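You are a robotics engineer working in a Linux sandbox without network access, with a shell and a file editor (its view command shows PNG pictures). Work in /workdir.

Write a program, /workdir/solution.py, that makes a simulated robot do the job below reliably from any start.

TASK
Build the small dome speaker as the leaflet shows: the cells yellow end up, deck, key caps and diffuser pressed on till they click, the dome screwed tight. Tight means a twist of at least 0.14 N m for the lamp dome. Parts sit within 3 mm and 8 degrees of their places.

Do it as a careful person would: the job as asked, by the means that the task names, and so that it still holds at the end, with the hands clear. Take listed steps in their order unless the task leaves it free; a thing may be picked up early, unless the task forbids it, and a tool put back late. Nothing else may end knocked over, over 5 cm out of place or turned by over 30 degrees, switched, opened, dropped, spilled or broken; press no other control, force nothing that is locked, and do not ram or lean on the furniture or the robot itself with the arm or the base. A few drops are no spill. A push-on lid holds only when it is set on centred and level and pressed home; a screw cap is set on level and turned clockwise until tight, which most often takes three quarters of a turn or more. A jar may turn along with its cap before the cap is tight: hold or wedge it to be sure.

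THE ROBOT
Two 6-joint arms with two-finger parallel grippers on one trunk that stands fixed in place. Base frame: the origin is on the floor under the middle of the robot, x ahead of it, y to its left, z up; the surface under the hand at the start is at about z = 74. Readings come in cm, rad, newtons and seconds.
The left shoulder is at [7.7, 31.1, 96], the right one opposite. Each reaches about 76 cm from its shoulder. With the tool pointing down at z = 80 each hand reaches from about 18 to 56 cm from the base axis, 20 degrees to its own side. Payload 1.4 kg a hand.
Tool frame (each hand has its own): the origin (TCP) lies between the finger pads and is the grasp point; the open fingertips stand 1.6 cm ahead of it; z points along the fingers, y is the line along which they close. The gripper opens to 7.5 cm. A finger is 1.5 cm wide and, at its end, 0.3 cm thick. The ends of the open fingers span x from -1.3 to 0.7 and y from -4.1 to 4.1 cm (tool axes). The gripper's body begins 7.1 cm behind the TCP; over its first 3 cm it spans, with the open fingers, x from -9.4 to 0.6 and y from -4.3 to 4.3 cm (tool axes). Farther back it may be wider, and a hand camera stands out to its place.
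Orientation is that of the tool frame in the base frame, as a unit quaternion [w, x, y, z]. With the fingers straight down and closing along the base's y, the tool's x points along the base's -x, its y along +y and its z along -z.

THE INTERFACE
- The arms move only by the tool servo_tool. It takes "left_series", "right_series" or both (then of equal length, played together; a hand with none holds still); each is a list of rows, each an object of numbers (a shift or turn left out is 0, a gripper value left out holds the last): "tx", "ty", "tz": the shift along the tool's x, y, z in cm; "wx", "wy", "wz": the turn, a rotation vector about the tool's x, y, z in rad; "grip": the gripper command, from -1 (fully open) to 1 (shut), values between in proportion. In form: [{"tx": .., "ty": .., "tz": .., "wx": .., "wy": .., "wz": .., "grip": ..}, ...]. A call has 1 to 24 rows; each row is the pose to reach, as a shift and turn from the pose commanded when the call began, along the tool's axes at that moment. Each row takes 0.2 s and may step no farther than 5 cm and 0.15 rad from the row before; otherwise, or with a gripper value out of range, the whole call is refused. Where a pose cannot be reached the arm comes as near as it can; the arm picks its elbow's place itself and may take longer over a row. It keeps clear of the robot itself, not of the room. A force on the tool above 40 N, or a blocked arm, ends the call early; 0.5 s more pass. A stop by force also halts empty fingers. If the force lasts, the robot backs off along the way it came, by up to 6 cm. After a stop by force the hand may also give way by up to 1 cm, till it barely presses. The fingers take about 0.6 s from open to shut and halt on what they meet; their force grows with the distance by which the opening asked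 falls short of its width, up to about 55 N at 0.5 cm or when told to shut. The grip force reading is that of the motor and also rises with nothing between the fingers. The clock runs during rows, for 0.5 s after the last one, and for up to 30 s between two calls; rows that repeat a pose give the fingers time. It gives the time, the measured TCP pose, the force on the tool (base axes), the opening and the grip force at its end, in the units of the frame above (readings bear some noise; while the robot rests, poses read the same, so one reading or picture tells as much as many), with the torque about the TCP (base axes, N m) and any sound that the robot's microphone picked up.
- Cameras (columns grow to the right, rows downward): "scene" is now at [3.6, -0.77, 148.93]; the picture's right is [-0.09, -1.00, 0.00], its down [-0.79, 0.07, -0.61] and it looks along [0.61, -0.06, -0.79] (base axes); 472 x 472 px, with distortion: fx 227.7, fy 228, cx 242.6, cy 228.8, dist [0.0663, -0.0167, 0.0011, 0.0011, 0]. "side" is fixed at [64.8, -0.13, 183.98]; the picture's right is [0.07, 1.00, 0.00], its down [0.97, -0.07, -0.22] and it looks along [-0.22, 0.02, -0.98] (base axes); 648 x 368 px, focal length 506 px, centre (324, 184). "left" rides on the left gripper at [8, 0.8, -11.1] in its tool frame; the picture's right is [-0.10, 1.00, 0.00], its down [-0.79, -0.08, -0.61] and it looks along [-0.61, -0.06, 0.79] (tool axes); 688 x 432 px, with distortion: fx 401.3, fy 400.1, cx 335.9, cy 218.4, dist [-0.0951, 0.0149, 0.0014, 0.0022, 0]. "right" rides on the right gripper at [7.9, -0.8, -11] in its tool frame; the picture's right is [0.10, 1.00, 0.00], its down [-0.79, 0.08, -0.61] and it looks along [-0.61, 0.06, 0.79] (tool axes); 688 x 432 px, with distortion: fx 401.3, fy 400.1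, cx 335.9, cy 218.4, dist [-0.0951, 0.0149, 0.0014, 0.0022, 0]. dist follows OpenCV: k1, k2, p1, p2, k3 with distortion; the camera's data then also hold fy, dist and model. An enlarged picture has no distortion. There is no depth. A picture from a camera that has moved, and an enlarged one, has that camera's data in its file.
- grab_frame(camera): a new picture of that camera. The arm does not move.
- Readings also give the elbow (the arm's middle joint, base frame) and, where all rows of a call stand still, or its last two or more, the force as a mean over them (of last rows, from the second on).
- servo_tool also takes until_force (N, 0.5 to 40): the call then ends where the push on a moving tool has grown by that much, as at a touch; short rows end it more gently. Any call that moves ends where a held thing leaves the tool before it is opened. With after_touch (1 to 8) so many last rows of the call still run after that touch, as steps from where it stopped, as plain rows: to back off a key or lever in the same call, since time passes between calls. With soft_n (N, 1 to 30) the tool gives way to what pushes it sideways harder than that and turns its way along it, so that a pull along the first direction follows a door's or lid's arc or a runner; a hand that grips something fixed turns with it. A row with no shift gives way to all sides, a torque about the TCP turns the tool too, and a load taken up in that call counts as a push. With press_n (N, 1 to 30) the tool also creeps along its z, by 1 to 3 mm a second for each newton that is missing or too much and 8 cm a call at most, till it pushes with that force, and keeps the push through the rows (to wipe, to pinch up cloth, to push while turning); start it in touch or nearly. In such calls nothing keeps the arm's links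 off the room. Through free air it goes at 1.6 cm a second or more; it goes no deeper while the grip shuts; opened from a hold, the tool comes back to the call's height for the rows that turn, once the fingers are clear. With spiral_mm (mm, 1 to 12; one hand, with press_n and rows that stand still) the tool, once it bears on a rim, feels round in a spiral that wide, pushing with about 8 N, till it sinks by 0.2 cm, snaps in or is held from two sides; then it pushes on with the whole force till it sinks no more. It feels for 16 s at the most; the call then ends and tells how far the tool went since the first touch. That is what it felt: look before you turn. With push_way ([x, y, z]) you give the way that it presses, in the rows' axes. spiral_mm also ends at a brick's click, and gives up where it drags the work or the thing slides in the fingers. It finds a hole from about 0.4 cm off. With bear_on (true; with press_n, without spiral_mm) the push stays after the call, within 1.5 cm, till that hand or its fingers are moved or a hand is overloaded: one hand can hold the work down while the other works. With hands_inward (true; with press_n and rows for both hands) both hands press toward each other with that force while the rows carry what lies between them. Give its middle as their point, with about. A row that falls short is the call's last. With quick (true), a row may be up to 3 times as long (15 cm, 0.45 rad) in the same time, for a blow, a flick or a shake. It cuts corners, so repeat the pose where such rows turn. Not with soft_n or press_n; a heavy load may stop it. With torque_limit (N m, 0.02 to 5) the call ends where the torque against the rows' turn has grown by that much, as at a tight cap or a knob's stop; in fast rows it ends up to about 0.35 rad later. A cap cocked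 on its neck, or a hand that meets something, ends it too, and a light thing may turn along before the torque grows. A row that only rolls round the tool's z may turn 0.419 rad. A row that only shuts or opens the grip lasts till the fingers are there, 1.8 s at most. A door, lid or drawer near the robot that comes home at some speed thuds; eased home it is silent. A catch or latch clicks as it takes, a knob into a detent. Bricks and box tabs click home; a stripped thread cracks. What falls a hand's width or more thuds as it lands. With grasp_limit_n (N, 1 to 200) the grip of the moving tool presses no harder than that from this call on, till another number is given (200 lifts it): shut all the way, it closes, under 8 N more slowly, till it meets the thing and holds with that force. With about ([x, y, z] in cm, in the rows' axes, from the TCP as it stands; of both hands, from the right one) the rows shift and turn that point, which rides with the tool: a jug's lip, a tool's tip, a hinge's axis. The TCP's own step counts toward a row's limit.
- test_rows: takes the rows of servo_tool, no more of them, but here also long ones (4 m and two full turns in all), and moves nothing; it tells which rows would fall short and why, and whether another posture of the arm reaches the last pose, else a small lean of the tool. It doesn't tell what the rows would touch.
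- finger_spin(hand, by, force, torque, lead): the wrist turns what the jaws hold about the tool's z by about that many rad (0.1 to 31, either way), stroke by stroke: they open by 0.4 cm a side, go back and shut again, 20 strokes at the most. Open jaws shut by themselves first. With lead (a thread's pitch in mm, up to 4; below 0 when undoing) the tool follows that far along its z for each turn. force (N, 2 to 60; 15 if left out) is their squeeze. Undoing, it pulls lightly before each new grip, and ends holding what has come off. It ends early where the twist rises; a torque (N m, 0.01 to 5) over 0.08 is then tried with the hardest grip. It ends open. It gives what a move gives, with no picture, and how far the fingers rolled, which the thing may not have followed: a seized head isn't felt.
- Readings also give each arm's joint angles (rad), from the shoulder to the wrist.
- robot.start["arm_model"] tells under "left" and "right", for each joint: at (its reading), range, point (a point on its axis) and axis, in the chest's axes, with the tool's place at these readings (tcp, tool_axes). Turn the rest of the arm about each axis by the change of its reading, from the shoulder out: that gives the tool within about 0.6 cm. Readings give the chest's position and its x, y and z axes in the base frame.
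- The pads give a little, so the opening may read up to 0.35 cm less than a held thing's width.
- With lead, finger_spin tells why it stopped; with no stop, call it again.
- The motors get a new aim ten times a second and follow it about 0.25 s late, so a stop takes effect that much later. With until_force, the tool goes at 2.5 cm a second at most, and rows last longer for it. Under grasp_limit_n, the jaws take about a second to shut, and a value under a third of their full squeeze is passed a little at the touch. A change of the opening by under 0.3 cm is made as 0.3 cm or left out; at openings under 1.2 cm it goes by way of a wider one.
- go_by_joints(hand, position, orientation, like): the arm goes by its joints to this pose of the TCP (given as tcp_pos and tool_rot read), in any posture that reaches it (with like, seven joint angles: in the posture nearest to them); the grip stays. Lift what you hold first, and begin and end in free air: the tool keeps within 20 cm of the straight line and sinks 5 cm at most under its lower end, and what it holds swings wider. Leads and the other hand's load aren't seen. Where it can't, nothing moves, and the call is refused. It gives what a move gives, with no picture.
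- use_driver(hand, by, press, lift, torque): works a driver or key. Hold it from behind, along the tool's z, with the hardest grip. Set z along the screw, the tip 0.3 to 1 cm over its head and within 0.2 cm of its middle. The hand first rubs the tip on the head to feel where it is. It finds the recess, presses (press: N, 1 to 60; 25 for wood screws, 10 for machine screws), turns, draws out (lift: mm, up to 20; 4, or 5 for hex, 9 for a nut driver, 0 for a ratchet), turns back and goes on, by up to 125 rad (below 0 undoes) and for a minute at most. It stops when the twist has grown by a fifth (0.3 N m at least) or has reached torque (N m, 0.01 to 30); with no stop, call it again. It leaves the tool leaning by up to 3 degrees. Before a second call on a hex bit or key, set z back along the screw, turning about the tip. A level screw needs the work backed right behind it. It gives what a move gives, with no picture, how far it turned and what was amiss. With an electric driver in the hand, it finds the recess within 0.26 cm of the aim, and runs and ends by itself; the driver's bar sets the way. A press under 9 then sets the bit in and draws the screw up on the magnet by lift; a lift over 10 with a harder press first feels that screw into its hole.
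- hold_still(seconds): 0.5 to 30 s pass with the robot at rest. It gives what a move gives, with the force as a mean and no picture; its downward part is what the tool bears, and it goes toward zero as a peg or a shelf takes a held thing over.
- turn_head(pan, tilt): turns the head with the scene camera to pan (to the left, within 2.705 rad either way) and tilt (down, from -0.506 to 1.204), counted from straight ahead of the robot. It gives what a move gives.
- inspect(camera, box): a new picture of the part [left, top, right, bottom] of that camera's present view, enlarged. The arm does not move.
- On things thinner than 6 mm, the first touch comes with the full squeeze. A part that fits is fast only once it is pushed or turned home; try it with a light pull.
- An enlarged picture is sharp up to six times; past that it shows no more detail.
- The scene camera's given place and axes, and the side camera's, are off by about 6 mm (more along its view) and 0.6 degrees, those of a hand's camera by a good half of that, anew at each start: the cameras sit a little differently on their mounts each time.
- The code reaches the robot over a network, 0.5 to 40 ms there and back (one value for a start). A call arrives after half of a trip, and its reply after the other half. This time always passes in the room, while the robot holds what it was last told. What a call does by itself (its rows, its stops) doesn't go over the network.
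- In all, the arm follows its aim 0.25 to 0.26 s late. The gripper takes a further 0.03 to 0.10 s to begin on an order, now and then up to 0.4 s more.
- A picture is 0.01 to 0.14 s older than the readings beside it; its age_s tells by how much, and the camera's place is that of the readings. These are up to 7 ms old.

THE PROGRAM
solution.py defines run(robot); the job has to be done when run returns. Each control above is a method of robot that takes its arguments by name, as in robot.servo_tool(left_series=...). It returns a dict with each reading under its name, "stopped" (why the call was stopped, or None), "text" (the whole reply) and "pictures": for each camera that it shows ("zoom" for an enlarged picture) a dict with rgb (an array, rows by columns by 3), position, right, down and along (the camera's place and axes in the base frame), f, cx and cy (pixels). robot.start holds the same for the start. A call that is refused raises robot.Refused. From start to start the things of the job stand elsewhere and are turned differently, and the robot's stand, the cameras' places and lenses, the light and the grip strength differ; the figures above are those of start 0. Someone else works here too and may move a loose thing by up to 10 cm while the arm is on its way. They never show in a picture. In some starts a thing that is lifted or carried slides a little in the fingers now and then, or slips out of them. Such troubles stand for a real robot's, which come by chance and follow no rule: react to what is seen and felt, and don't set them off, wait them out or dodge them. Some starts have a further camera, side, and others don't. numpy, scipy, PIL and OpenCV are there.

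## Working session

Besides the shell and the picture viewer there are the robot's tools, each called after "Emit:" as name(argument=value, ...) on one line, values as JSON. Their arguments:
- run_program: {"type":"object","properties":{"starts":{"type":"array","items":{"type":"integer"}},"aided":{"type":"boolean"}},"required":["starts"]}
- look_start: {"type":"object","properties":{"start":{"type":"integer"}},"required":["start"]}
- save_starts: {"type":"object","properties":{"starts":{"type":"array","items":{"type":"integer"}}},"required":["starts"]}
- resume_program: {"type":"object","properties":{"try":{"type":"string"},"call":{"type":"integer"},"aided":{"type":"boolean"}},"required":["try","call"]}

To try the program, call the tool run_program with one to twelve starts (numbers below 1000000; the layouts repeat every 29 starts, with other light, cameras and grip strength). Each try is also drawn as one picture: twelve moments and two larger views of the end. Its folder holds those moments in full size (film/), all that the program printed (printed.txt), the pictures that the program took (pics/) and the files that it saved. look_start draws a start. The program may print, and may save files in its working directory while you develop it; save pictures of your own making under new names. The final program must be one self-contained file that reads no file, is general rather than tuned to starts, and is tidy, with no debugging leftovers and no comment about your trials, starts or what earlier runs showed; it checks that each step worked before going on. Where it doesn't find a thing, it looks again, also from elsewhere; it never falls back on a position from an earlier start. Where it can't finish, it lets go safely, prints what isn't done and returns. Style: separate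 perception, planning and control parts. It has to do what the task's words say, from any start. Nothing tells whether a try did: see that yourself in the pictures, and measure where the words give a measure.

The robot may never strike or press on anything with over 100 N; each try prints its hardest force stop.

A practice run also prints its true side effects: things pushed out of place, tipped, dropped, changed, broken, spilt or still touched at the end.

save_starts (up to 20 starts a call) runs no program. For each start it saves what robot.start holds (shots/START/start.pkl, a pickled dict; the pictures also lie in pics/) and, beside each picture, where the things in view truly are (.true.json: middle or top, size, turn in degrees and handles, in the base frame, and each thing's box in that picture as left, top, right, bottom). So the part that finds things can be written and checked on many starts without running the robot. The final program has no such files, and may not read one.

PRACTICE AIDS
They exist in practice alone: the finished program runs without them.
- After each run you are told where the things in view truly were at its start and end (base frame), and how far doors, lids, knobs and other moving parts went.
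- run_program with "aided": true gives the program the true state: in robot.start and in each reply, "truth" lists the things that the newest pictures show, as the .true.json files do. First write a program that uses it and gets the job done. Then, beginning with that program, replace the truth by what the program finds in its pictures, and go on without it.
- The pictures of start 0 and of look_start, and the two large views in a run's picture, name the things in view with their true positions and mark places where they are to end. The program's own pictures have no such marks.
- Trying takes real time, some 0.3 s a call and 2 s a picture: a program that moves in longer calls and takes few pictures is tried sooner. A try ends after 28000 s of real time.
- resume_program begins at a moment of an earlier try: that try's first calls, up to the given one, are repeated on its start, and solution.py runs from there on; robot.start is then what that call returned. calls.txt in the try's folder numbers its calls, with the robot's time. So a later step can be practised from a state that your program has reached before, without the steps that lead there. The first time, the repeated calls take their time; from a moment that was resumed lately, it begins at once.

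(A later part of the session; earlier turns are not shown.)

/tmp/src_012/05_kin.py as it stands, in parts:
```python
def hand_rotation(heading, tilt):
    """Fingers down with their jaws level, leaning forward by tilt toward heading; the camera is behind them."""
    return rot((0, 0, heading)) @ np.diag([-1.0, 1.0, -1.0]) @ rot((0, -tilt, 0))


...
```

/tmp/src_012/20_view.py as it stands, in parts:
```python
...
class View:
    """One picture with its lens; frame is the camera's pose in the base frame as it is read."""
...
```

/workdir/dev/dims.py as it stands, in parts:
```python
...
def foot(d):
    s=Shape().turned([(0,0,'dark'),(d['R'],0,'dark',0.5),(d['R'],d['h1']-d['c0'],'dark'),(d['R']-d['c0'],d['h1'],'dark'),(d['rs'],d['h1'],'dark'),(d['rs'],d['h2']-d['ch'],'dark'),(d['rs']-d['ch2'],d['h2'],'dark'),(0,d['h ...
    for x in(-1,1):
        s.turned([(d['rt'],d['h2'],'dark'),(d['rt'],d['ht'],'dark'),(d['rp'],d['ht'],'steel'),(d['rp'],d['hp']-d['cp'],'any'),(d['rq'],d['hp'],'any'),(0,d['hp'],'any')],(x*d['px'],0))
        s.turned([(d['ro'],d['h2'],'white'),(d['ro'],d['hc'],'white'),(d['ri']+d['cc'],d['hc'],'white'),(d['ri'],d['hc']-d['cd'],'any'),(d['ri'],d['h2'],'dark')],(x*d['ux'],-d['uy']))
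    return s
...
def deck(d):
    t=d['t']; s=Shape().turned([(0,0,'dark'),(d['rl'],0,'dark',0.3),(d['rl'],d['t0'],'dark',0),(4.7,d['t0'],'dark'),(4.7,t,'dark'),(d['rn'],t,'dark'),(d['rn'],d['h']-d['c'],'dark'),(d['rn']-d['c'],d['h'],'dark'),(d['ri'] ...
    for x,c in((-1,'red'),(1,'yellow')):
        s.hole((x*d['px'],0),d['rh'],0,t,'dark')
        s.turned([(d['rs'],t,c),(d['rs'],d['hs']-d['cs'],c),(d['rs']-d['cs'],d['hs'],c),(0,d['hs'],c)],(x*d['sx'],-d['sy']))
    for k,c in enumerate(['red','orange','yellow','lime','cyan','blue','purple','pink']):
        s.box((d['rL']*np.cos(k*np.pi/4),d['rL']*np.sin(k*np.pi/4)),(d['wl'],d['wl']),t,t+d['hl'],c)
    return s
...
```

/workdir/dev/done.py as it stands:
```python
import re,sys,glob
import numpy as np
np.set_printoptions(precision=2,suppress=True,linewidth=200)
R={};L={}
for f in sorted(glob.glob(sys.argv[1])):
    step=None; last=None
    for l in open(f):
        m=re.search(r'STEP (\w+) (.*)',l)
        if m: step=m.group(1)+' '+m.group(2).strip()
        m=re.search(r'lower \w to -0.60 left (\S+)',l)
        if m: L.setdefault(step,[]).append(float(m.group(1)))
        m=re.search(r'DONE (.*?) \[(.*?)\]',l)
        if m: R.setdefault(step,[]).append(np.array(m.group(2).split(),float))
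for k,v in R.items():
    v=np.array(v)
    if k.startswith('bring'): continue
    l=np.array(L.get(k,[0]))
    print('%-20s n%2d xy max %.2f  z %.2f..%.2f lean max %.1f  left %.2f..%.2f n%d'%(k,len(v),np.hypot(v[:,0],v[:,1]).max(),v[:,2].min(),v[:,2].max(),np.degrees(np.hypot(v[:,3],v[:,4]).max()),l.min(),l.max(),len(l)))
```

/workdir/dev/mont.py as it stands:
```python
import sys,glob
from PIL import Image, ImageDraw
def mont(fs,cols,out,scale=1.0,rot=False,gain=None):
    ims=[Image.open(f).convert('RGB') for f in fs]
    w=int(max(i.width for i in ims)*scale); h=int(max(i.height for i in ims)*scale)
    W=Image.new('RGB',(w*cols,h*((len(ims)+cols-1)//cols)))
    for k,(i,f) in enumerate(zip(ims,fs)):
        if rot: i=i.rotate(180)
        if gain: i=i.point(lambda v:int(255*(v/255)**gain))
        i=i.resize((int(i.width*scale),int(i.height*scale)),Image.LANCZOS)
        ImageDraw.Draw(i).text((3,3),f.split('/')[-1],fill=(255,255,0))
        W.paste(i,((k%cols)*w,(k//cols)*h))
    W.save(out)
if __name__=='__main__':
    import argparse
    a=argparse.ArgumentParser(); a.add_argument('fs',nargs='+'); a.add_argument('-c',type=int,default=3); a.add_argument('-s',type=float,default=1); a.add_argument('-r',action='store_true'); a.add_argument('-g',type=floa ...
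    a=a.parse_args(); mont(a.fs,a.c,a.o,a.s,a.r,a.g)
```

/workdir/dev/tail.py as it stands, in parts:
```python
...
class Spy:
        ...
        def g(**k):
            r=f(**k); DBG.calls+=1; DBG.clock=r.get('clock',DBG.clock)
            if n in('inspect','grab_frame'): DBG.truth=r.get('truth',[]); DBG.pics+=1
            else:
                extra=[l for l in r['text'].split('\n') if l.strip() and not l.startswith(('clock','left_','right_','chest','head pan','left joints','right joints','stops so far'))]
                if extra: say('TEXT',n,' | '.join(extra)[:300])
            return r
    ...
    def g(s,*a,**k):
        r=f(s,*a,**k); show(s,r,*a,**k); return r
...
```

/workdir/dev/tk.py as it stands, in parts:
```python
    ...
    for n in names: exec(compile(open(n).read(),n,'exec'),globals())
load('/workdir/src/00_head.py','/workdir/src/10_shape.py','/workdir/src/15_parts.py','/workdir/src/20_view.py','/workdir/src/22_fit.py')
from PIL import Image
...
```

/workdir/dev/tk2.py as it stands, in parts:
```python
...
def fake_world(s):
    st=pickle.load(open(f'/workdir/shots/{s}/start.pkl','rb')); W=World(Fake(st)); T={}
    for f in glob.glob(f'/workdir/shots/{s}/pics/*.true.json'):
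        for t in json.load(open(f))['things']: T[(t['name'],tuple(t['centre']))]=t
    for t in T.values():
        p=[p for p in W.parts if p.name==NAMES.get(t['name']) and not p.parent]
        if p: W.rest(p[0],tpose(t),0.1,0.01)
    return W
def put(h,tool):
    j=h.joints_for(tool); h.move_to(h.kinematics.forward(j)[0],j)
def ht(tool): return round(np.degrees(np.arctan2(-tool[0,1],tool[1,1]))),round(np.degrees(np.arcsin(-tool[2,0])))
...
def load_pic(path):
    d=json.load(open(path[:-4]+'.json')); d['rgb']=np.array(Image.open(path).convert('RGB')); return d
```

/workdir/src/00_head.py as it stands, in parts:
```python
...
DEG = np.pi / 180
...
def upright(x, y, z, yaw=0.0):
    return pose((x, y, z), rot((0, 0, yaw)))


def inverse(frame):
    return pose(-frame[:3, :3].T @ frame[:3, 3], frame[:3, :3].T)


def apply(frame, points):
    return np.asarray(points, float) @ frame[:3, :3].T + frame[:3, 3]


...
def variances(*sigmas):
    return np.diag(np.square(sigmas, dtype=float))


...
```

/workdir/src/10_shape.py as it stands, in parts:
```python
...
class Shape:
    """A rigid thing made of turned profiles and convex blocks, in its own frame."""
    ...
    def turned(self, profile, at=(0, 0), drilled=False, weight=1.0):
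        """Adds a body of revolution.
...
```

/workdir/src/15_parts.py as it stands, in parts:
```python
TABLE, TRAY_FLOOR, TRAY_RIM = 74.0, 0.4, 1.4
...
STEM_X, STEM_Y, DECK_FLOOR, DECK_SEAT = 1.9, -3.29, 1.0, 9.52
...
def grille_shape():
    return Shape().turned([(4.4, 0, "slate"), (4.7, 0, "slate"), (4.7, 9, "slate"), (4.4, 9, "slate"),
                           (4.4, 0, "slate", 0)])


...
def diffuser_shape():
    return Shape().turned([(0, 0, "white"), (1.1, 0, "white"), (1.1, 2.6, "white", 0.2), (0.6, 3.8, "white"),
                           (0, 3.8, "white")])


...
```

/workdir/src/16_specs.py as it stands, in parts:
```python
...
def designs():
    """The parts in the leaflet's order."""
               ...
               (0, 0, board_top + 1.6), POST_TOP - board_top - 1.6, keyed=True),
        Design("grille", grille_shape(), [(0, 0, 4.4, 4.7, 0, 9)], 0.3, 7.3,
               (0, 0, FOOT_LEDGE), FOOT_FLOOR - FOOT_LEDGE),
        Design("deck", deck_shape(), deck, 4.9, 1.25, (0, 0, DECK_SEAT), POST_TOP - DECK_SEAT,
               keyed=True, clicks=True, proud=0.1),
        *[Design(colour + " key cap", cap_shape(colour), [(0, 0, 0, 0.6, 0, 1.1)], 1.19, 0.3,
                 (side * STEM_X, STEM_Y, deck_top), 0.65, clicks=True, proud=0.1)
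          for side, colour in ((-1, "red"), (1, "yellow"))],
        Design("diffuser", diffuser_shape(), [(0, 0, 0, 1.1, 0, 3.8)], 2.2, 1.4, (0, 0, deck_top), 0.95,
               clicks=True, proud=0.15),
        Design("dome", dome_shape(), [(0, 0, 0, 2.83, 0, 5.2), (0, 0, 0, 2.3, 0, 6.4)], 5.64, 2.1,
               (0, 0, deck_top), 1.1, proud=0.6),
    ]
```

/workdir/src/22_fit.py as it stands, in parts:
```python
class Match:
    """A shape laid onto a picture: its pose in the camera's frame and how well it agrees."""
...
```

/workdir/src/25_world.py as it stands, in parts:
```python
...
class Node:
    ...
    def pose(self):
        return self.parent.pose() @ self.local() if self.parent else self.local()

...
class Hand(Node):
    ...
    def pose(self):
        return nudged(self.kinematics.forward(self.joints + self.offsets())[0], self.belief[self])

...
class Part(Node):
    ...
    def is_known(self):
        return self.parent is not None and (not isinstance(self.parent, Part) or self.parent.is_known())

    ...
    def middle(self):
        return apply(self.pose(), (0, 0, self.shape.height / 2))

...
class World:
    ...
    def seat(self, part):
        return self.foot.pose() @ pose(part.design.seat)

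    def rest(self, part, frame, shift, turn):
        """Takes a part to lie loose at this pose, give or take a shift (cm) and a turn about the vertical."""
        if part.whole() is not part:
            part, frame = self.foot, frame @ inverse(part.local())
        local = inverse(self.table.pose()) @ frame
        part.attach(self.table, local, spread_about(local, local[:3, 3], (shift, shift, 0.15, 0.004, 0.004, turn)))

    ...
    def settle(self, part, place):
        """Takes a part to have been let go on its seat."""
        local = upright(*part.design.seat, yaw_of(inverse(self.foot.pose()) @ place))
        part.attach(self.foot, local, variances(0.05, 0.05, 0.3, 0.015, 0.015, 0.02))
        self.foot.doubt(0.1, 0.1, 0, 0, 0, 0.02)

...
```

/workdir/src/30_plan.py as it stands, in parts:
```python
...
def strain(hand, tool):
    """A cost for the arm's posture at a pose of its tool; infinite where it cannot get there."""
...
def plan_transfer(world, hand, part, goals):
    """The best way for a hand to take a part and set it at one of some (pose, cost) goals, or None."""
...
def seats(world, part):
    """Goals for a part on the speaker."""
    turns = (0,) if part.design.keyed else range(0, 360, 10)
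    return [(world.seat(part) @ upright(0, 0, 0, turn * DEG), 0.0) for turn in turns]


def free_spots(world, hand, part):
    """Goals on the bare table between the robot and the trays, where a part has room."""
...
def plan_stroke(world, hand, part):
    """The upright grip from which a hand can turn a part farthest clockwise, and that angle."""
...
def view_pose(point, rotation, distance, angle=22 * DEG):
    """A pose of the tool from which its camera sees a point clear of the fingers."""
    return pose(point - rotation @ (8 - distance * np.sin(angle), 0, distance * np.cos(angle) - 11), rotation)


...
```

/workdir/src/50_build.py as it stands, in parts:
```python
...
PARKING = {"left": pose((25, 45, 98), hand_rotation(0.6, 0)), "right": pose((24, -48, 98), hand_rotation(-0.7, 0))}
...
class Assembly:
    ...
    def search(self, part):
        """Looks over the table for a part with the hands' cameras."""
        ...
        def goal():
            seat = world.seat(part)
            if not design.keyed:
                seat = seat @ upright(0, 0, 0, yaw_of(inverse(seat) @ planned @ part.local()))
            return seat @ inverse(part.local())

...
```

```bash
cd /workdir; python3 dev/done.py 'runs/017_*/log.txt'; for s in 18 29; do grep -B4 -A6 TROUBLE runs/017_start$s/log.txt | cut -c1-190; done; grep -h twist runs/017_*/log.txt | awk '{printf "%s/%s ", $4,$8} END {print ""}'; grep -c ' NO ' runs/017_*/log.txt | tr '\n' ' '; grep -h 'OK2' runs/017_*/log.txt | cut -c1-170
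```

```text
fit cell             n24 xy max 0.03  z 0.02..0.08 lean max 0.8  left -0.11..0.07 n24
fit board            n12 xy max 0.06  z 0.06..0.08 lean max 0.0  left -0.08..0.04 n12
fit spacer           n24 xy max 0.06  z 0.07..0.11 lean max 0.0  left -0.14..0.07 n24
fit driver           n12 xy max 0.06  z 0.07..0.10 lean max 0.0  left -0.06..0.05 n12
fit grille           n12 xy max 0.06  z -0.03..0.02 lean max 0.0  left -0.13..-0.02 n12
fit deck             n12 xy max 0.04  z -0.01..0.06 lean max 0.6  left -0.03..0.12 n12
fit red key cap      n12 xy max 0.04  z 0.01..0.10 lean max 0.0  left -0.17..0.06 n12
fit yellow key cap   n12 xy max 0.03  z -0.02..0.08 lean max 0.0  left -0.16..0.05 n12
fit diffuser         n12 xy max 0.04  z -0.16..-0.08 lean max 0.8  left -0.02..0.12 n12
fit dome             n12 xy max 0.04  z 0.61..0.68 lean max 0.6  left 0.49..0.63 n12
tighten dome         n12 xy max 0.06  z 0.01..0.10 lean max 0.8  left 0.00..0.00 n1
[669 628s] DONE diffuser [-0.02 -0.01 -0.13  0.01 -0.    3.14] [('speaker foot', [32.5, -0.4, 79.2], -79.0), ('lamp deck', [32.5, -0.4, 84.6], -80.0), ('light diffuser', [32.5, -0.4, 86.4], 
[669 628s] STEP fit dome
[675 638s] travel r [ 43.74 -40.68  83.84] h-16 t20 miss [0.22 0.21 0.1 ] gap 6.85
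[676 638s]   sight p140 r dome NO sc 0.01 n 93 col 0.67 sur -1/-1 d [4.07 1.83 0.21] [ 0.1  0.  -0. ] err [-4.98 -3.17 -0.28]  lean 0.0/0
[676 638s] TROUBLE the dome is not where it was
[681 646s] travel l [25. 45. 98.] h34 t-0 miss [-0.23  0.01 -0.08] gap 7.46
[683 649s] travel r [ 24. -48.  98.] h-40 t-0 miss [ 0.02  0.06 -0.22] gap 6.85
[690 649s]   sight p146 h deck OK sc 0.63 n 134 col 0.70 sur 0 d [ 0.   -0.04  0.11] [ 0.2 -0.   0. ] err [-0.02  0.1  -0.12] yaw -0.3 lean 0.7/0
[690 649s] find dome True [ 49.66 -38.29  77.42] -0
[690 649s] STEP fit dome
[693 656s] travel l [23.4  19.17 98.63] h-65 t40 miss [0.09 0.37 0.12] gap 7.46
[304 303s] DONE spacer [0.04 0.01 0.08 0.   0.   0.52] [('speaker foot', [33.2, 0.1, 79.2], -79.0), ('spacer sleeve', [32.6, 3.2, 80.5], -139.0), ('lamp deck', [53.7, -26.1, 75.4], -67.0)]
[304 303s] STEP fit spacer
[307 308s] travel l [42.86 27.71 81.37] h-4 t20 miss [0.12 0.04 0.15] gap 2.5
[308 308s]   sight p66 l spacer NO sc 0.01 n 95 col 0.11 sur -1/-1 d [-0.51 -1.72  0.03] [ 0.1 -0.   0. ] err [-3.91 -6.48 -0.35]  lean 0.0/0
[308 308s] TROUBLE the spacer is not where it was
[312 314s] travel l [25. 45. 98.] h34 t-0 miss [-0.16  0.01 -0.17] gap 2.5
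[316 320s] travel r [ 24. -48.  98.] h-40 t-0 miss [-0.11  0.05 -0.11] gap 7.46
[323 320s]   sight p72 h board OK sc 0.64 n 86 col 0.69 sur 3 d [ 0.12  0.11 -0.07] [-0.  -0.1  0.2] err [-0.83 -0.42  0.09] yaw -0.9 lean 0.8/0
[323 320s]   sight p70 h grille OK sc 0.77 n 113 col 0.89 sur 0 d [-0.05  0.02  0.09] [-0.3 -0.  -0. ] err [-1.33 -0.69 -0.34]  lean 0.1/0
[323 320s]   sight p67 h driver OK sc 0.69 n 103 col 0.91 sur 0 d [ 0. -0.  0.] [ 0.2  0.1 -0.1] err [-0.34 -0.67 -0.37] yaw 179.5 lean 0.0/0
[323 320s]   sight p69 h deck OK sc 0.71 n 182 col 0.92 sur 0 d [ 0.   -0.   -0.01] [-0.3  0.2 -0.1] err [-1.11 -0.73 -0.32] yaw -0.5 lean 0.1/0
0.08/20 0.08/20 0.06/20 0.33/20 0.07/20 0.05/20 0.05/20 0.32/20 0.07/20 0.05/20 0.06/20 0.34/20 0.08/20 0.07/20 0.09/20 0.41/20 0.08/20 0.08/20 0.08/20 0.33/20 0.07/20 0.06/20 0.04/20 0.34/20 0.08/20 0.04/20 0.06/20 0.32/20 0.06/20 0.06/20 0.08/20 0.36/20 0.06/20 0.09/20 0.01/20 0.35/20 0.07/20 0.08/20 0.04/20 0.35/20 0.05/20 0.05/20 0.07/20 0.30/20 0.05/20 0.05/20 0.07/20 0.34/20 
runs/017_start13/log.txt:1 runs/017_start14/log.txt:7 runs/017_start15/log.txt:9 runs/017_start16/log.txt:1 runs/017_start17/log.txt:1 runs/017_start18/log.txt:15 runs/017_start19/log.txt:5 runs/017_start29/log.txt:5 runs/017_start30/log.txt:0 runs/017_start31/log.txt:1 runs/017_start35/log.txt:7 runs/017_start5/log.txt:6 [406 397s]   sight p88 r grille OK2 sc 0.70 n 249 col 0.80 sur 60/6 d [-0.6  -0.54 -0.45] [-0.6  0.3 -0.5] err [-2.42 -1.63 -0.68]  lean 0.2/0
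[474 458s]   sight p100 r deck OK2 sc 0.64 n 427 col 0.80 sur 36/5 d [-0.09 -0.5  -0.34] [-0.8  0.4 -0.4] err [-1.99 -1.47 -0.54] yaw -1.8 lean 0.2/0
[200 211s]   sight p47 l board OK2 sc 0.71 n 263 col 0.41 sur 60/1 d [0.26 0.35 0.04] [-0.4 -0.1  0.1] err [-1.15  1.12 -0.11] yaw 1.3 lean 0.2/0
[207 216s]   sight p48 l board OK2 sc 0.69 n 257 col 0.38 sur 53/1 d [0.18 0.14 0.08] [-0.2 -0.   0. ] err [-0.94  1.03 -0.07] yaw 1.3 lean 0.2/0
[477 459s]   sight p102 r deck OK2 sc 0.58 n 413 col 0.60 sur 38/0 d [-0.15  0.11  0.02] [-0.2 -0.  -0.1] err [-0.54  1.21 -0.17] yaw 1.5 lean 0.4/0
[681 628s]   sight p140 r dome OK2 sc 0.47 n 130 col 0.74 sur 2 d [-0.41  0.88 -0.05] [-0.1  0.3 -1.1] err [ 1.54  1.17 -0.68]  lean 0.0/0
[70 92s]   sight p20 l foot OK2 sc 0.69 n 418 col 0.36 sur 39/13 d [-0.36  0.24  0.95] [-0.2  0.3 -0.4] err [-0.05  0.46  0.16] yaw -0.6 lean 0.4/0
[497 477s]   sight p100 r deck OK2 sc 0.63 n 416 col 0.70 sur 91/5 d [-0.13 -1.35  0.14] [-0.7  0.1 -1.6] err [-0.01 -2.93 -0.17] yaw -2.9 lean 0.1/0
```

```bash
cd /workdir; cat > dev/slide.py <<'EOF'
import re,sys,glob
import numpy as np
n=0
for f in sorted(glob.glob(sys.argv[1])):
    cur=None; held=None; k=0
    for l in open(f):
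        m=re.search(r'STEP (\w+) (.*)',l)
        if m: cur=m.group(2).strip() if m.group(1)=='fit' else None; held=None
        m=re.search(r'lower (\w) to 0.00',l)
        if m and held is None: held=m.group(1); k=0
        if 'to -0.60' in l: cur=None
        m=re.search(r'sight p\d+ (\w) (.*?) (OK2?|NO) .* d \[(.*?)\] \[(.*?)\]',l)
        if m and held==m.group(1) and m.group(2)==cur:
            k+=1; n+=k==1
            d=np.array(m.group(4).split(),float); a=np.array(m.group(5).split(),float)
            if m.group(3)!='OK' or np.abs(a[:2]).max()>2.5 or np.abs(d).max()>0.25: print(f[5:-8],k,l[:150].rstrip())
print(n,'carries')
EOF
python3 dev/slide.py 'runs/01[67]_*/log.txt'
```

```text
016_start12 1 [652 614s]   sight p133 r diffuser OK sc 0.43 n 59 col 0.83 sur 2 d [-0.01 -0.01  0.1 ] [-1.2 -3.  -0. ] err [-0.25 -0.83 -0.59]  lean 1.4/1
016_start3 2 [559 531s]   sight p114 r red key cap NO sc 0.74 n 28 col 0.12 sur -1/-1 d [ 0.09  0.01 -0.12] [ 0.8  0.6 -0. ] err [-0.63 -0.67  0.01]  lean 0.5/1
016_start3 3 [566 536s]   sight p116 r red key cap NO sc 0.70 n 29 col 0.07 sur -1/-1 d [-0.    0.02 -0.01] [-0.1  0.4  0. ] err [-0.58 -0.65 -0.01]  lean 0.8/1
016_start3 2 [667 626s]   sight p134 r diffuser OK sc 0.71 n 50 col 0.55 sur 3 d [-0.11  0.06  0.24] [-1.4 -3.3 -0.1] err [-0.66 -0.75 -0.18]  lean 1.5/2
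016_start5 4 [133 152s]   sight p30 l cell NO sc 0.65 n 23 col 0.15 sur -1/-1 d [ 0.17 -0.01 -0.27] [ 1.2  0.9 -0.1] err [ 1.46 -1.39 -0.02]  lean 0.7/0
016_start7 1 [166 181s]   sight p37 l cell OK sc 0.57 n 103 col 0.42 sur 3 d [ 0.09 -0.01 -0.34] [0.4 1.2 0. ] err [-1.51  1.39 -0.21]  lean 1.8/1
016_start7 2 [171 185s]   sight p38 l cell OK sc 0.62 n 66 col 0.65 sur 3 d [ 0.17 -0.01 -0.32] [ 0.7  0.7 -0. ] err [-0.39  1.01 -0.02]  lean 1.1/0
016_start7 2 [608 582s]   sight p124 r yellow key cap NO sc 0.62 n 33 col 0.13 sur -1/-1 d [-0.   -0.02  0.  ] [-0.7  0.7 -0. ] err [-0.46  0.88  0.01]  lean 1.1/1
016_start7 3 [617 588s]   sight p126 r yellow key cap NO sc 0.16 n 52 col 0.17 sur -1/-1 d [-0.84 -0.11 -0.31] [-2.9  8.8  0.4] err [-0.41  0.82  0.02]  lean 1.1/1
016_start7 1 [662 628s]   sight p133 r diffuser OK sc 0.45 n 58 col 0.81 sur 3 d [-0.03 -0.01  0.07] [-1.3 -3.1  0. ] err [ 0.7   1.02 -0.28]  lean 1.4/1
016_start7 2 [667 634s]   sight p134 r diffuser OK sc 0.65 n 46 col 0.47 sur 1 d [-0.12  0.03  0.22] [-0.5 -2.6 -0.1] err [-0.53  0.83 -0.1 ]  lean 1.0/2
016_start9 4 [130 151s]   sight p30 l cell NO sc 0.49 n 31 col 0.16 sur -1/-1 d [ 0.15  0.   -0.31] [ 1.2  0.8 -0. ] err [0.14 1.38 0.36]  lean 0.5/1
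016_start9 1 [696 675s]   sight p143 r diffuser OK sc 0.47 n 56 col 0.70 sur 3 d [ 0.07 -0.04  0.05] [-1.5 -3.5  0. ] err [ 2.31  1.43 -0.11]  lean 1.8/1
016_start9 2 [701 681s]   sight p144 r diffuser OK sc 0.72 n 46 col 0.38 sur 2 d [-0.1   0.02  0.23] [-0.6 -2.8 -0.1] err [ 0.13  1.18 -0.06]  lean 1.0/3
017_start13 3 [111 132s]   sight p28 l cell OK sc 0.65 n 70 col 0.63 sur 3 d [ 0.12 -0.07 -0.27] [ 0.3 -0.3 -0. ] err [-1.62  0.36  0.22]  lean 0.6/1
017_start13 2 [654 626s]   sight p134 r diffuser OK sc 0.67 n 44 col 0.48 sur 2 d [-0.12  0.05  0.25] [-1.9 -3.2  0. ] err [-1.5   0.11 -0.11]  lean 1.0/2
017_start14 2 [660 623s]   sight p134 r diffuser OK sc 0.66 n 46 col 0.52 sur 2 d [-0.12  0.04  0.26] [-1.6 -2.8 -0. ] err [ 0.76  1.16 -0.3 ]  lean 0.7/2
017_start15 2 [649 616s]   sight p134 r diffuser OK sc 0.69 n 47 col 0.29 sur 4 d [-0.04  0.    0.22] [-1.4 -5.3 -0.1] err [ 0.72 -0.75 -0.35]  lean 3.0/0
017_start16 3 [111 132s]   sight p28 l cell OK sc 0.60 n 61 col 0.58 sur 3 d [ 0.16 -0.06 -0.27] [ 0.4 -0.5 -0. ] err [-0.85 -0.19  0.21]  lean 0.2/2
017_start16 1 [654 626s]   sight p133 r diffuser OK sc 0.46 n 55 col 0.84 sur 3 d [ 0.03 -0.02 -0.01] [-1.8 -2.9  0. ] err [-3.11 -1.23 -0.52]  lean 1.6/1
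017_start16 2 [660 633s]   sight p134 r diffuser OK sc 0.75 n 46 col 0.54 sur 2 d [-0.09  0.04  0.21] [-1.2 -2.8 -0.1] err [-1.08 -0.74 -0.03]  lean 1.2/3
017_start17 1 [640 608s]   sight p133 r diffuser OK sc 0.42 n 60 col 0.86 sur 2 d [0.02 0.   0.09] [-1.3 -3.   0. ] err [-0.14  0.67 -0.24]  lean 1.2/1
017_start17 2 [647 615s]   sight p134 r diffuser OK sc 0.69 n 46 col 0.50 sur 2 d [-0.12  0.03  0.24] [-0.7 -2.8  0. ] err [-1.18  0.5  -0.05]  lean 0.8/3
017_start18 4 [122 135s]   sight p30 l cell NO sc 0.59 n 21 col 0.12 sur -1/-1 d [ 0.18 -0.05 -0.23] [ 1.  -0.8 -0. ] err [-0.02  0.21  0.11]  lean 0.8/0
017_start18 2 [641 604s]   sight p134 r diffuser OK sc 0.64 n 46 col 0.34 sur 3 d [-0.12  0.05  0.32] [-1.8 -3.8 -0.1] err [-0.03  0.01 -0.25]  lean 1.7/3
017_start19 1 [157 170s]   sight p37 l cell OK sc 0.42 n 115 col 0.64 sur 24 d [-0.24  0.16 -0.33] [-0.4 -0.3  0. ] err [-0.32  1.59  0.21]  lean 1.9/0
017_start19 2 [163 175s]   sight p38 l cell OK sc 0.45 n 73 col 0.62 sur 3 d [ 0.11 -0.11 -0.35] [-0.8 -0.4  0. ] err [0.22 0.94 0.3 ]  lean 0.5/1
017_start29 1 [674 636s]   sight p141 r diffuser OK sc 0.43 n 60 col 0.80 sur 4 d [-0.06  0.    0.18] [-1.1 -3.7 -0. ] err [-1.53 -0.69 -0.24]  lean 1.3/1
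017_start29 2 [680 643s]   sight p142 r diffuser OK sc 0.69 n 51 col 0.45 sur 2 d [-0.14  0.04  0.28] [-0.7 -2.8 -0. ] err [-0.73 -0.44 -0.2 ]  lean 0.9/3
017_start30 1 [644 619s]   sight p133 r diffuser OK sc 0.40 n 58 col 0.86 sur 2 d [0.03 0.01 0.03] [-1.3 -2.6 -0. ] err [-1.67 -1.19 -0.67]  lean 1.1/1
017_start30 2 [650 626s]   sight p134 r diffuser OK sc 0.70 n 45 col 0.56 sur 2 d [-0.13  0.06  0.27] [-1.4 -3.  -0. ] err [ 0.15 -0.62 -0.53]  lean 0.9/3
017_start31 2 [650 611s]   sight p134 r diffuser OK sc 0.68 n 47 col 0.57 sur 2 d [-0.14  0.05  0.28] [-1.4 -2.8 -0. ] err [ 0.11 -0.27 -0.45]  lean 1.0/2
017_start35 1 [673 644s]   sight p133 r diffuser OK sc 0.40 n 59 col 0.77 sur 4 d [ 0.02 -0.02  0.02] [-2.3 -3.5  0.1] err [-1.19 -1.16 -0.74]  lean 1.4/1
017_start35 2 [681 653s]   sight p134 r diffuser OK sc 0.69 n 48 col 0.37 sur 2 d [-0.1   0.04  0.19] [-1.1 -2.8 -0.1] err [ 0.05 -0.71 -0.48]  lean 1.2/3
017_start5 2 [676 639s]   sight p134 r diffuser OK sc 0.59 n 41 col 0.25 sur 2 d [-0.16  0.02  0.28] [-1.  -2.5 -0. ] err [ 1.15 -1.3  -0.39]  lean 0.6/2
017_start5 2 [737 695s]   sight p144 r dome OK sc 0.52 n 77 col 0.67 sur 4 d [-0.26  0.04 -0.  ] [ 1.2  4.8 -0.1] err [ 1.12 -1.46  0.  ]  lean 4.3/6
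212 carries
```

```bash
cd /workdir; python3 dev/mont.py -c 3 -o /tmp/m.png runs/017_start15/ov_*_{130,134,138,139}.jpg runs/017_start19/ov_*_{35,38}.jpg
```

```text
(no output)
```

View /tmp/m.png

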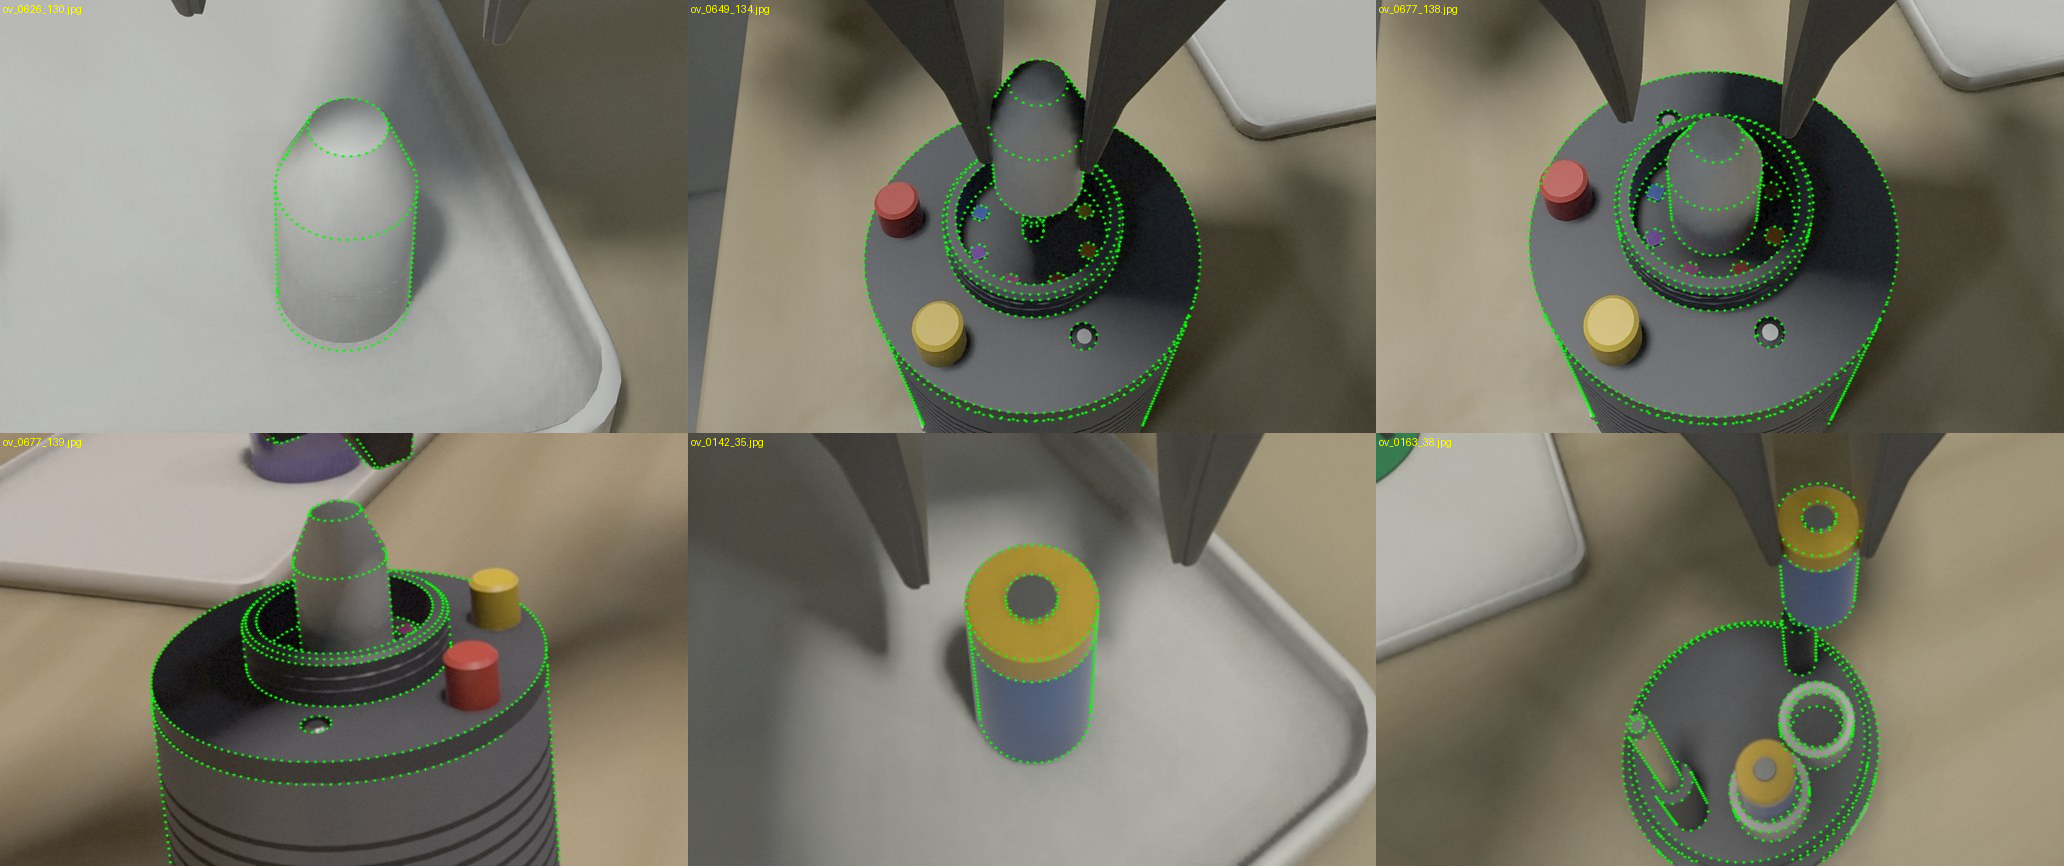

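```bash
cd /workdir; cat > dev/diff2.py <<'EOF'
exec(open('/workdir/dev/tk2.py').read())
import re
D=designs(); deck=[d for d in D if d.name=='deck'][0]
data=[]; free=[]
for s in (13,14,15,16,17,19,30,31):
    run=f'017_start{s}'
    fs=sorted(glob.glob(f'/workdir/runs/{run}/pics/*_zoom.png'),key=lambda f:int(os.path.basename(f).split('_')[0]))
    L=open(f'/workdir/runs/{run}/log.txt').read().split('\n'); i=[k for k,l in enumerate(L) if 'DONE diffuser' in l][0]; line=L[i]
    ps=sorted({int(x) for l in L[i-6:i] for x in re.findall(r'sight p(\d+)',l)})
    m=re.search(r"\('lamp deck', \[(.*?)\], (\S+?)\)",line); c=np.array(eval(m.group(1))); yaw=float(m.group(2))
    for p in ps:
        f=fs[p-2]
        v=View(load_pic(f)); fr=inverse(v.frame)@upright(c[0],c[1],TABLE+DECK_SEAT,yaw*DEG)
        sp=variances(1.5,1.5,1.5,.05,.05,.05)
        for it in range(3):
            m=Match(v,deck.shape,fr,sp,[(diffuser_shape(),fr@pose((0,0,1))),(grille_shape(),fr@pose((0,0,-8.52)))]); fr=m.frame; sp=variances(.3,.3,.3,.02,.02,.02)
        if m.score>0.48: data.append((v,fr))
print(len(data))
def shape(R,zs,r,H,b):
    return Shape().turned([(0,b,"white"),(R,b,"white"),(R,zs,"white",0.2),(r,H,"white"),(0,H,"white")])
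def ev(p):
    sh=shape(*p); return np.mean([Match(v,sh,fr@pose((0,0,1)),variances(.01,.01,.01,.002,.002,.002),[(deck.shape,fr)]).score for v,fr in data])
p=np.array([1.1,2.6,0.6,3.8,0.0]); best=ev(p); print(best)
for st in (0.08,0.04,0.02):
    for rep in range(2):
        for i in range(5):
            for sg in (-1,1):
                q=p.copy(); q[i]+=sg*st*(2 if i==1 else 1); e=ev(q)
                if e>best: best,p=e,q
    print(p,best)
EOF
python3 dev/diff2.py
```

```text
13
0.5330156675835813
[ 1.1   2.6   0.52  3.72 -0.08] 0.657173128327564
[ 1.1   2.68  0.52  3.72 -0.08] 0.6752768343396816
[ 1.1   2.64  0.56  3.68 -0.1 ] 0.7105041893123248
```

```bash
cd /workdir; python3 - <<'EOF'
def sub(path,a,b):
    s=open(path).read(); assert s.count(a)==1,(path,a,s.count(a)); open(path,'w').write(s.replace(a,b))
sub('src/15_parts.py',"""(1.1, 2.6, "white", 0.2), (0.6, 3.8, "white"),
                           (0, 3.8, "white")])""","""(1.1, 2.72, "white", 0.2), (0.56, 3.77, "white"),
                           (0, 3.77, "white")])""")
sub('src/16_specs.py',"""2.2, 1.4, (0, 0, deck_top), 0.95,
               clicks=True, proud=0.15),""","""2.2, 1.4, (0, 0, deck_top - 0.08), 1.0,
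               clicks=True, proud=0.2),""")
EOF
cat > dev/plan3.py <<'EOF'
exec(open('/workdir/dev/tk2.py').read())
s=int(sys.argv[1])
for spec in sys.argv[2:]:
    x,y,yaw=map(float,spec.split(','))
    W=fake_world(s)
    for side,h in W.hands.items(): put(h,PARKING[side])
    def near(part): return sorted(W.hands.values(),key=lambda h:np.hypot(*(part.middle()[:2]-h.kinematics.base)))
    W.rest(W.foot,upright(x,y,TABLE,yaw*DEG),0.1,0.01); W.foot.done=True
    out=[]
    for part in W.parts[1:]:
        if not part.is_known(): W.settle(part,W.seat(part)); part.done=True; continue
        h=near(part)[0]; goals=seats(W,part)
        tr=plan_transfer(W,h,part,goals)
        if tr is None:
            tr2=plan_transfer(W,h,part,free_spots(W,h,part)); r=''
            if tr2:
                W.rest(part,tr2.goal,0.1,0.01); r=''.join(g.side[0] for g in near(part) if plan_transfer(W,g,part,goals))
            out.append(part.name+':NONE/%s/%s'%(tr2 is not None,r)); goal=goals[0][0]
        else: goal=tr.goal; out.append('%s:%d'%(part.name[:3],ht(goal@tr.grip)[1]))
        W.settle(part,goal); part.done=True
    d=W.parts[-1]
    wt=[]
    for side,h in W.hands.items():
        sg=1 if side=='right' else -1; mid=apply(W.foot.pose(),(0,0,8))
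        wt.append(any(strain(h,view_pose(mid,hand_rotation(sg*a*DEG,40*DEG),dd,20*DEG))<3 for a,dd in product((65,75,55,85),(40,36,44))))
    print(spec,' '.join(out),'stroke',[round(plan_stroke(W,h,d)[1]/DEG) for h in near(d)],'watch',wt,flush=True)
EOF
python3 dev/plan3.py 3 42,-4,-80 39,-7,-40 38,7,-120 32,10,-80 32,-10,-80 & python3 dev/plan3.py 3 25,7,-80 25,-7,-50 23,0,-110 35,3,10 35,-3,100; wait
```

```text
25,7,-80 cel:4 cel:0 boa:4 spa:4 spa:4 dri:0 gri:16 dec:4 red:4 yel:4 dif:8 dom:8 stroke [230, 225] watch [True, True]
42,-4,-80 cel:12 cel:12 boa:12 spa:8 spa:16 dri:12 gri:16 dec:8 red:8 yel:4 dif:12 dom:8 stroke [225, 10] watch [True, True]
25,-7,-50 cel:8 cel:0 boa:4 spa:4 spa:8 dri:0 gri:16 dec:4 red:4 yel:4 dif:8 dom:4 stroke [230, 225] watch [True, True]
39,-7,-40 cel:12 cel:16 boa:12 spa:8 spa:16 dri:0 gri:16 dec:4 red:4 yel:4 dif:8 dom:8 stroke [225, 10] watch [True, True]
23,0,-110 cel:4 cel:0 boa:4 spa:4 spa:4 dri:4 gri:16 dec:4 red:4 yel:4 dif:8 dom:4 stroke [230, 230] watch [True, True]
38,7,-120 cel:4 cel:0 boa:4 spa:4 spa:4 dri:4 gri:20 dec:12 red:16 yel:12 dif:16 dom:16 stroke [225, 20] watch [True, True]
35,3,10 cel:4 cel:0 boa:4 spa:4 spa:4 dri:4 gri:16 dec:8 red:4 yel:4 dif:8 dom:8 stroke [225, 225] watch [True, True]
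32,10,-80 cel:4 cel:0 boa:4 spa:4 spa:4 dri:4 gri:20 dec:12 red:12 yel:8 dif:12 dom:12 stroke [225, 45] watch [True, True]
35,-3,100 cel:4 cel:16 board:NONE/True/l spa:8 spa:4 dri:8 gri:16 dec:4 red:4 yel:8 dif:8 dom:8 stroke [225, 225] watch [True, True]
32,-10,-80 cel:12 cel:8 boa:12 spa:8 spa:16 dri:8 gri:16 dec:4 red:8 yel:4 dif:8 dom:4 stroke [225, 45] watch [True, True]
```

```bash
cd /workdir; grep -A40 'STEP fit dome' runs/017_start5/log.txt | grep -v 'grille\|deck\|fingers' | cut -c1-170 | head -20; awk '$1>=728 && $1<=738' runs/017_start5/steps.txt | cut -c1-200; grep -A40 'STEP fit dome' runs/017_start13/log.txt | grep -v 'grille\|deck\|fingers' | cut -c1-170 | sed -n 7,13p
```

```text
[706 664s] STEP fit dome
[710 672s] travel r [ 44.42 -36.26  83.76] h-9 t20 miss [ 0.36  0.32 -0.08] gap 6.83
[711 672s]   sight p140 r dome OK sc 0.50 n 114 col 0.64 sur 4 d [-0.23  0.16  0.23] [-0.1  0.1 -0.1] err [-0.54 -2.25 -0.16]  lean 0.0/0
[713 675s] travel r [ 45.49 -36.32  83.54] h-10 t4 miss [0.08 0.13 0.27] gap 6.83
[714 675s]   sight p141 r dome OK sc 0.47 n 113 col 0.65 sur 12 d [-0.2  -0.05  0.19] [0.2 1.2 0.3] err [-0.63 -2.26 -0.08]  lean 0.1/0
[720 680s] lower r to 4.44 left 4.34 miss [-0.04 -0.03  4.34] [0.04 0.35 0.28] F [-0.9 -0.2  0.6]
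[721 680s]   sight p142 r dome OK sc 0.47 n 113 col 0.66 sur 4 d [-0.1   0.02  0.14] [0.2 0.8 0.2] err [-0.65 -2.25 -0.03]  lean 0.2/0
[727 685s] lower r to 0.00 left -0.09 miss [-0.22 -0.02 -0.09] [ 0.05  0.39 -0.18] F [-2.9  0.1  1.3]
[728 687s] clamp gap 5.47
[730 688s]   sight p143 r dome OK sc 0.47 n 90 col 0.66 sur 1 d [-0.01 -0.    0.06] [ 0.5 -0.3 -0.1] err [-0.75 -2.31 -0.01]  lean 0.8/0
[735 695s] travel r [30.97 -0.3  90.92] h57 t3 miss [0.2  0.03 0.44] gap 5.47
[737 695s]   sight p144 r dome OK sc 0.52 n 77 col 0.67 sur 4 d [-0.26  0.04 -0.  ] [ 1.2  4.8 -0.1] err [ 1.12 -1.46  0.  ]  lean 4.3/6
[737 695s]   sight p145 l dome OK sc 0.64 n 68 col 0.54 sur 4 d [-0.15 -0.06 -0.02] [-0.7  3.2  0.3] err [ 1.13 -1.42 -0.02]  lean 6.3/6
[743 701s] lower r to 1.60 left 1.65 miss [-0.08  0.05  1.65] [-0.04  0.03 -0.05] F [ 0.4  0.  -0.5]
[745 701s]   sight p146 r dome OK sc 0.59 n 77 col 0.61 sur 2 d [0.04 0.01 0.02] [ 0.5 -0.5 -0.1] err [ 1.11 -1.44  0.04]  lean 0.7/0
[745 701s]   sight p147 l dome OK sc 0.67 n 81 col 0.54 sur 2 d [-0.05 -0.04 -0.04] [-0.6  0.8  0.2] err [ 1.11 -1.43  0.03]  lean 0.8/0
[748 704s] lower r to 0.75 left 0.68 miss [-0.02 -0.    0.68] [-0.02  0.07 -0.1 ] F [0.7 0.8 1.3]
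[753 708s] lower r to -0.60 left 0.57 miss [-0.04 -0.06  0.57] [ 0.06 -0.03 -0.03] F [1.3 1.1 9.2]
[758 711s]   sight p148 r dome OK sc 0.57 n 100 col 0.61 sur 5 d [ 0.05 -0.01  0.59] [ 0.1 -0.1  0. ] err [ 1.09 -1.3  -0.05]  lean 0.7/0
[758 711s]   sight p149 l dome OK sc 0.59 n 99 col 0.64 sur 2 d [-0.11 -0.05  0.06] [-0.3 -0.1 -0. ] err [ 1.06 -1.36  0.04]  lean 0.5/0
728 r 1 read [ 45.99 -34.08  78.03] lag [-0.03 -0.1   0.29] [-0.01 -0.01  0.11] F [ 1.7 -1.   1.4] T [0.02 0.06 0.02] gap 5.47
729 r 4 read [ 45.91 -34.04  80.03] lag [-0.1  -0.06 -0.41] [ 0.03  0.45 -0.  ] F [-0.7  0.8 -1.6] T [ 0.02 -0.02 -0.01] gap 5.47
731 r 1 read [ 45.73 -34.05  81.2 ] lag [-0.16  0.   -0.33] [-0.06  0.49  0.08] F [ 0.8 -0.1 -0.4] T [-0.04 -0.01 -0.01] gap 5.47
732 r 14 read [29.62  1.4  93.95] lag [ 0.2   0.   -0.05] [-0.01  0.25  0.39] F [-5.  -5.5 -3.1] T [ 0.   -0.09 -0.03] gap 5.47
733 r 3 read [29.68  1.45 91.49] lag [ 0.3  -0.02  0.49] [-0.03 -0.13  0.24] F [2.8 5.1 0.9] T [-0.05  0.03 -0.03] gap 5.47
734 r 1 read [29.57  1.51 91.44] lag [0.07 0.05 0.24] [ 0.02  0.08 -0.02] F [0.7 1.1 0. ] T [-0.04  0.01 -0.02] gap 5.47
735 r 1 read [29.57  1.51 91.44] lag [0.07 0.05 0.24] [ 0.02  0.08 -0.02] F [ 0.8 -0.5  0. ] T [-0.01  0.01 -0.05] gap 5.47
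738 r 1 read [29.44  1.38 91.19] lag [ 0.1   0.08 -0.03] [ 0.3   0.42 -0.06] F [2.5 3.1 1.5] T [-0.07  0.03  0.06] gap 5.47
[696 664s]   sight p142 r dome OK sc 0.51 n 113 col 0.81 sur 2 d [-0.07  0.01  0.1 ] [ 0.2  0.5 -0. ] err [-1.36 -0.07 -0.05]  lean 0.1/0
[703 671s] lower r to 0.00 left -0.07 miss [ 0.03 -0.05 -0.07] [-0.27 -0.13  0.17] F [ 2.5 -1.  -0.5]
[704 673s] clamp gap 5.5
[706 674s]   sight p143 r dome OK sc 0.50 n 95 col 0.79 sur 3 d [ 0.05 -0.   -0.19] [ 0.5  0.1 -0. ] err [-1.38 -0.1  -0.01]  lean 1.0/1
[709 680s] travel r [31.4  -0.3  91.22] h50 t3 miss [-0.    0.02  0.24] gap 5.5
[711 680s]   sight p144 r dome OK sc 0.60 n 82 col 0.85 sur 1 d [-0.03 -0.01 -0.  ] [0.1 1.9 0. ] err [-1.45  0.16  0.09]  lean 2.2/1
[711 680s]   sight p145 l dome OK sc 0.65 n 72 col 0.63 sur 1 d [-0.12 -0.11 -0.02] [-1.   0.1  0.1] err [-1.47  0.14  0.11]  lean 1.8/1
```

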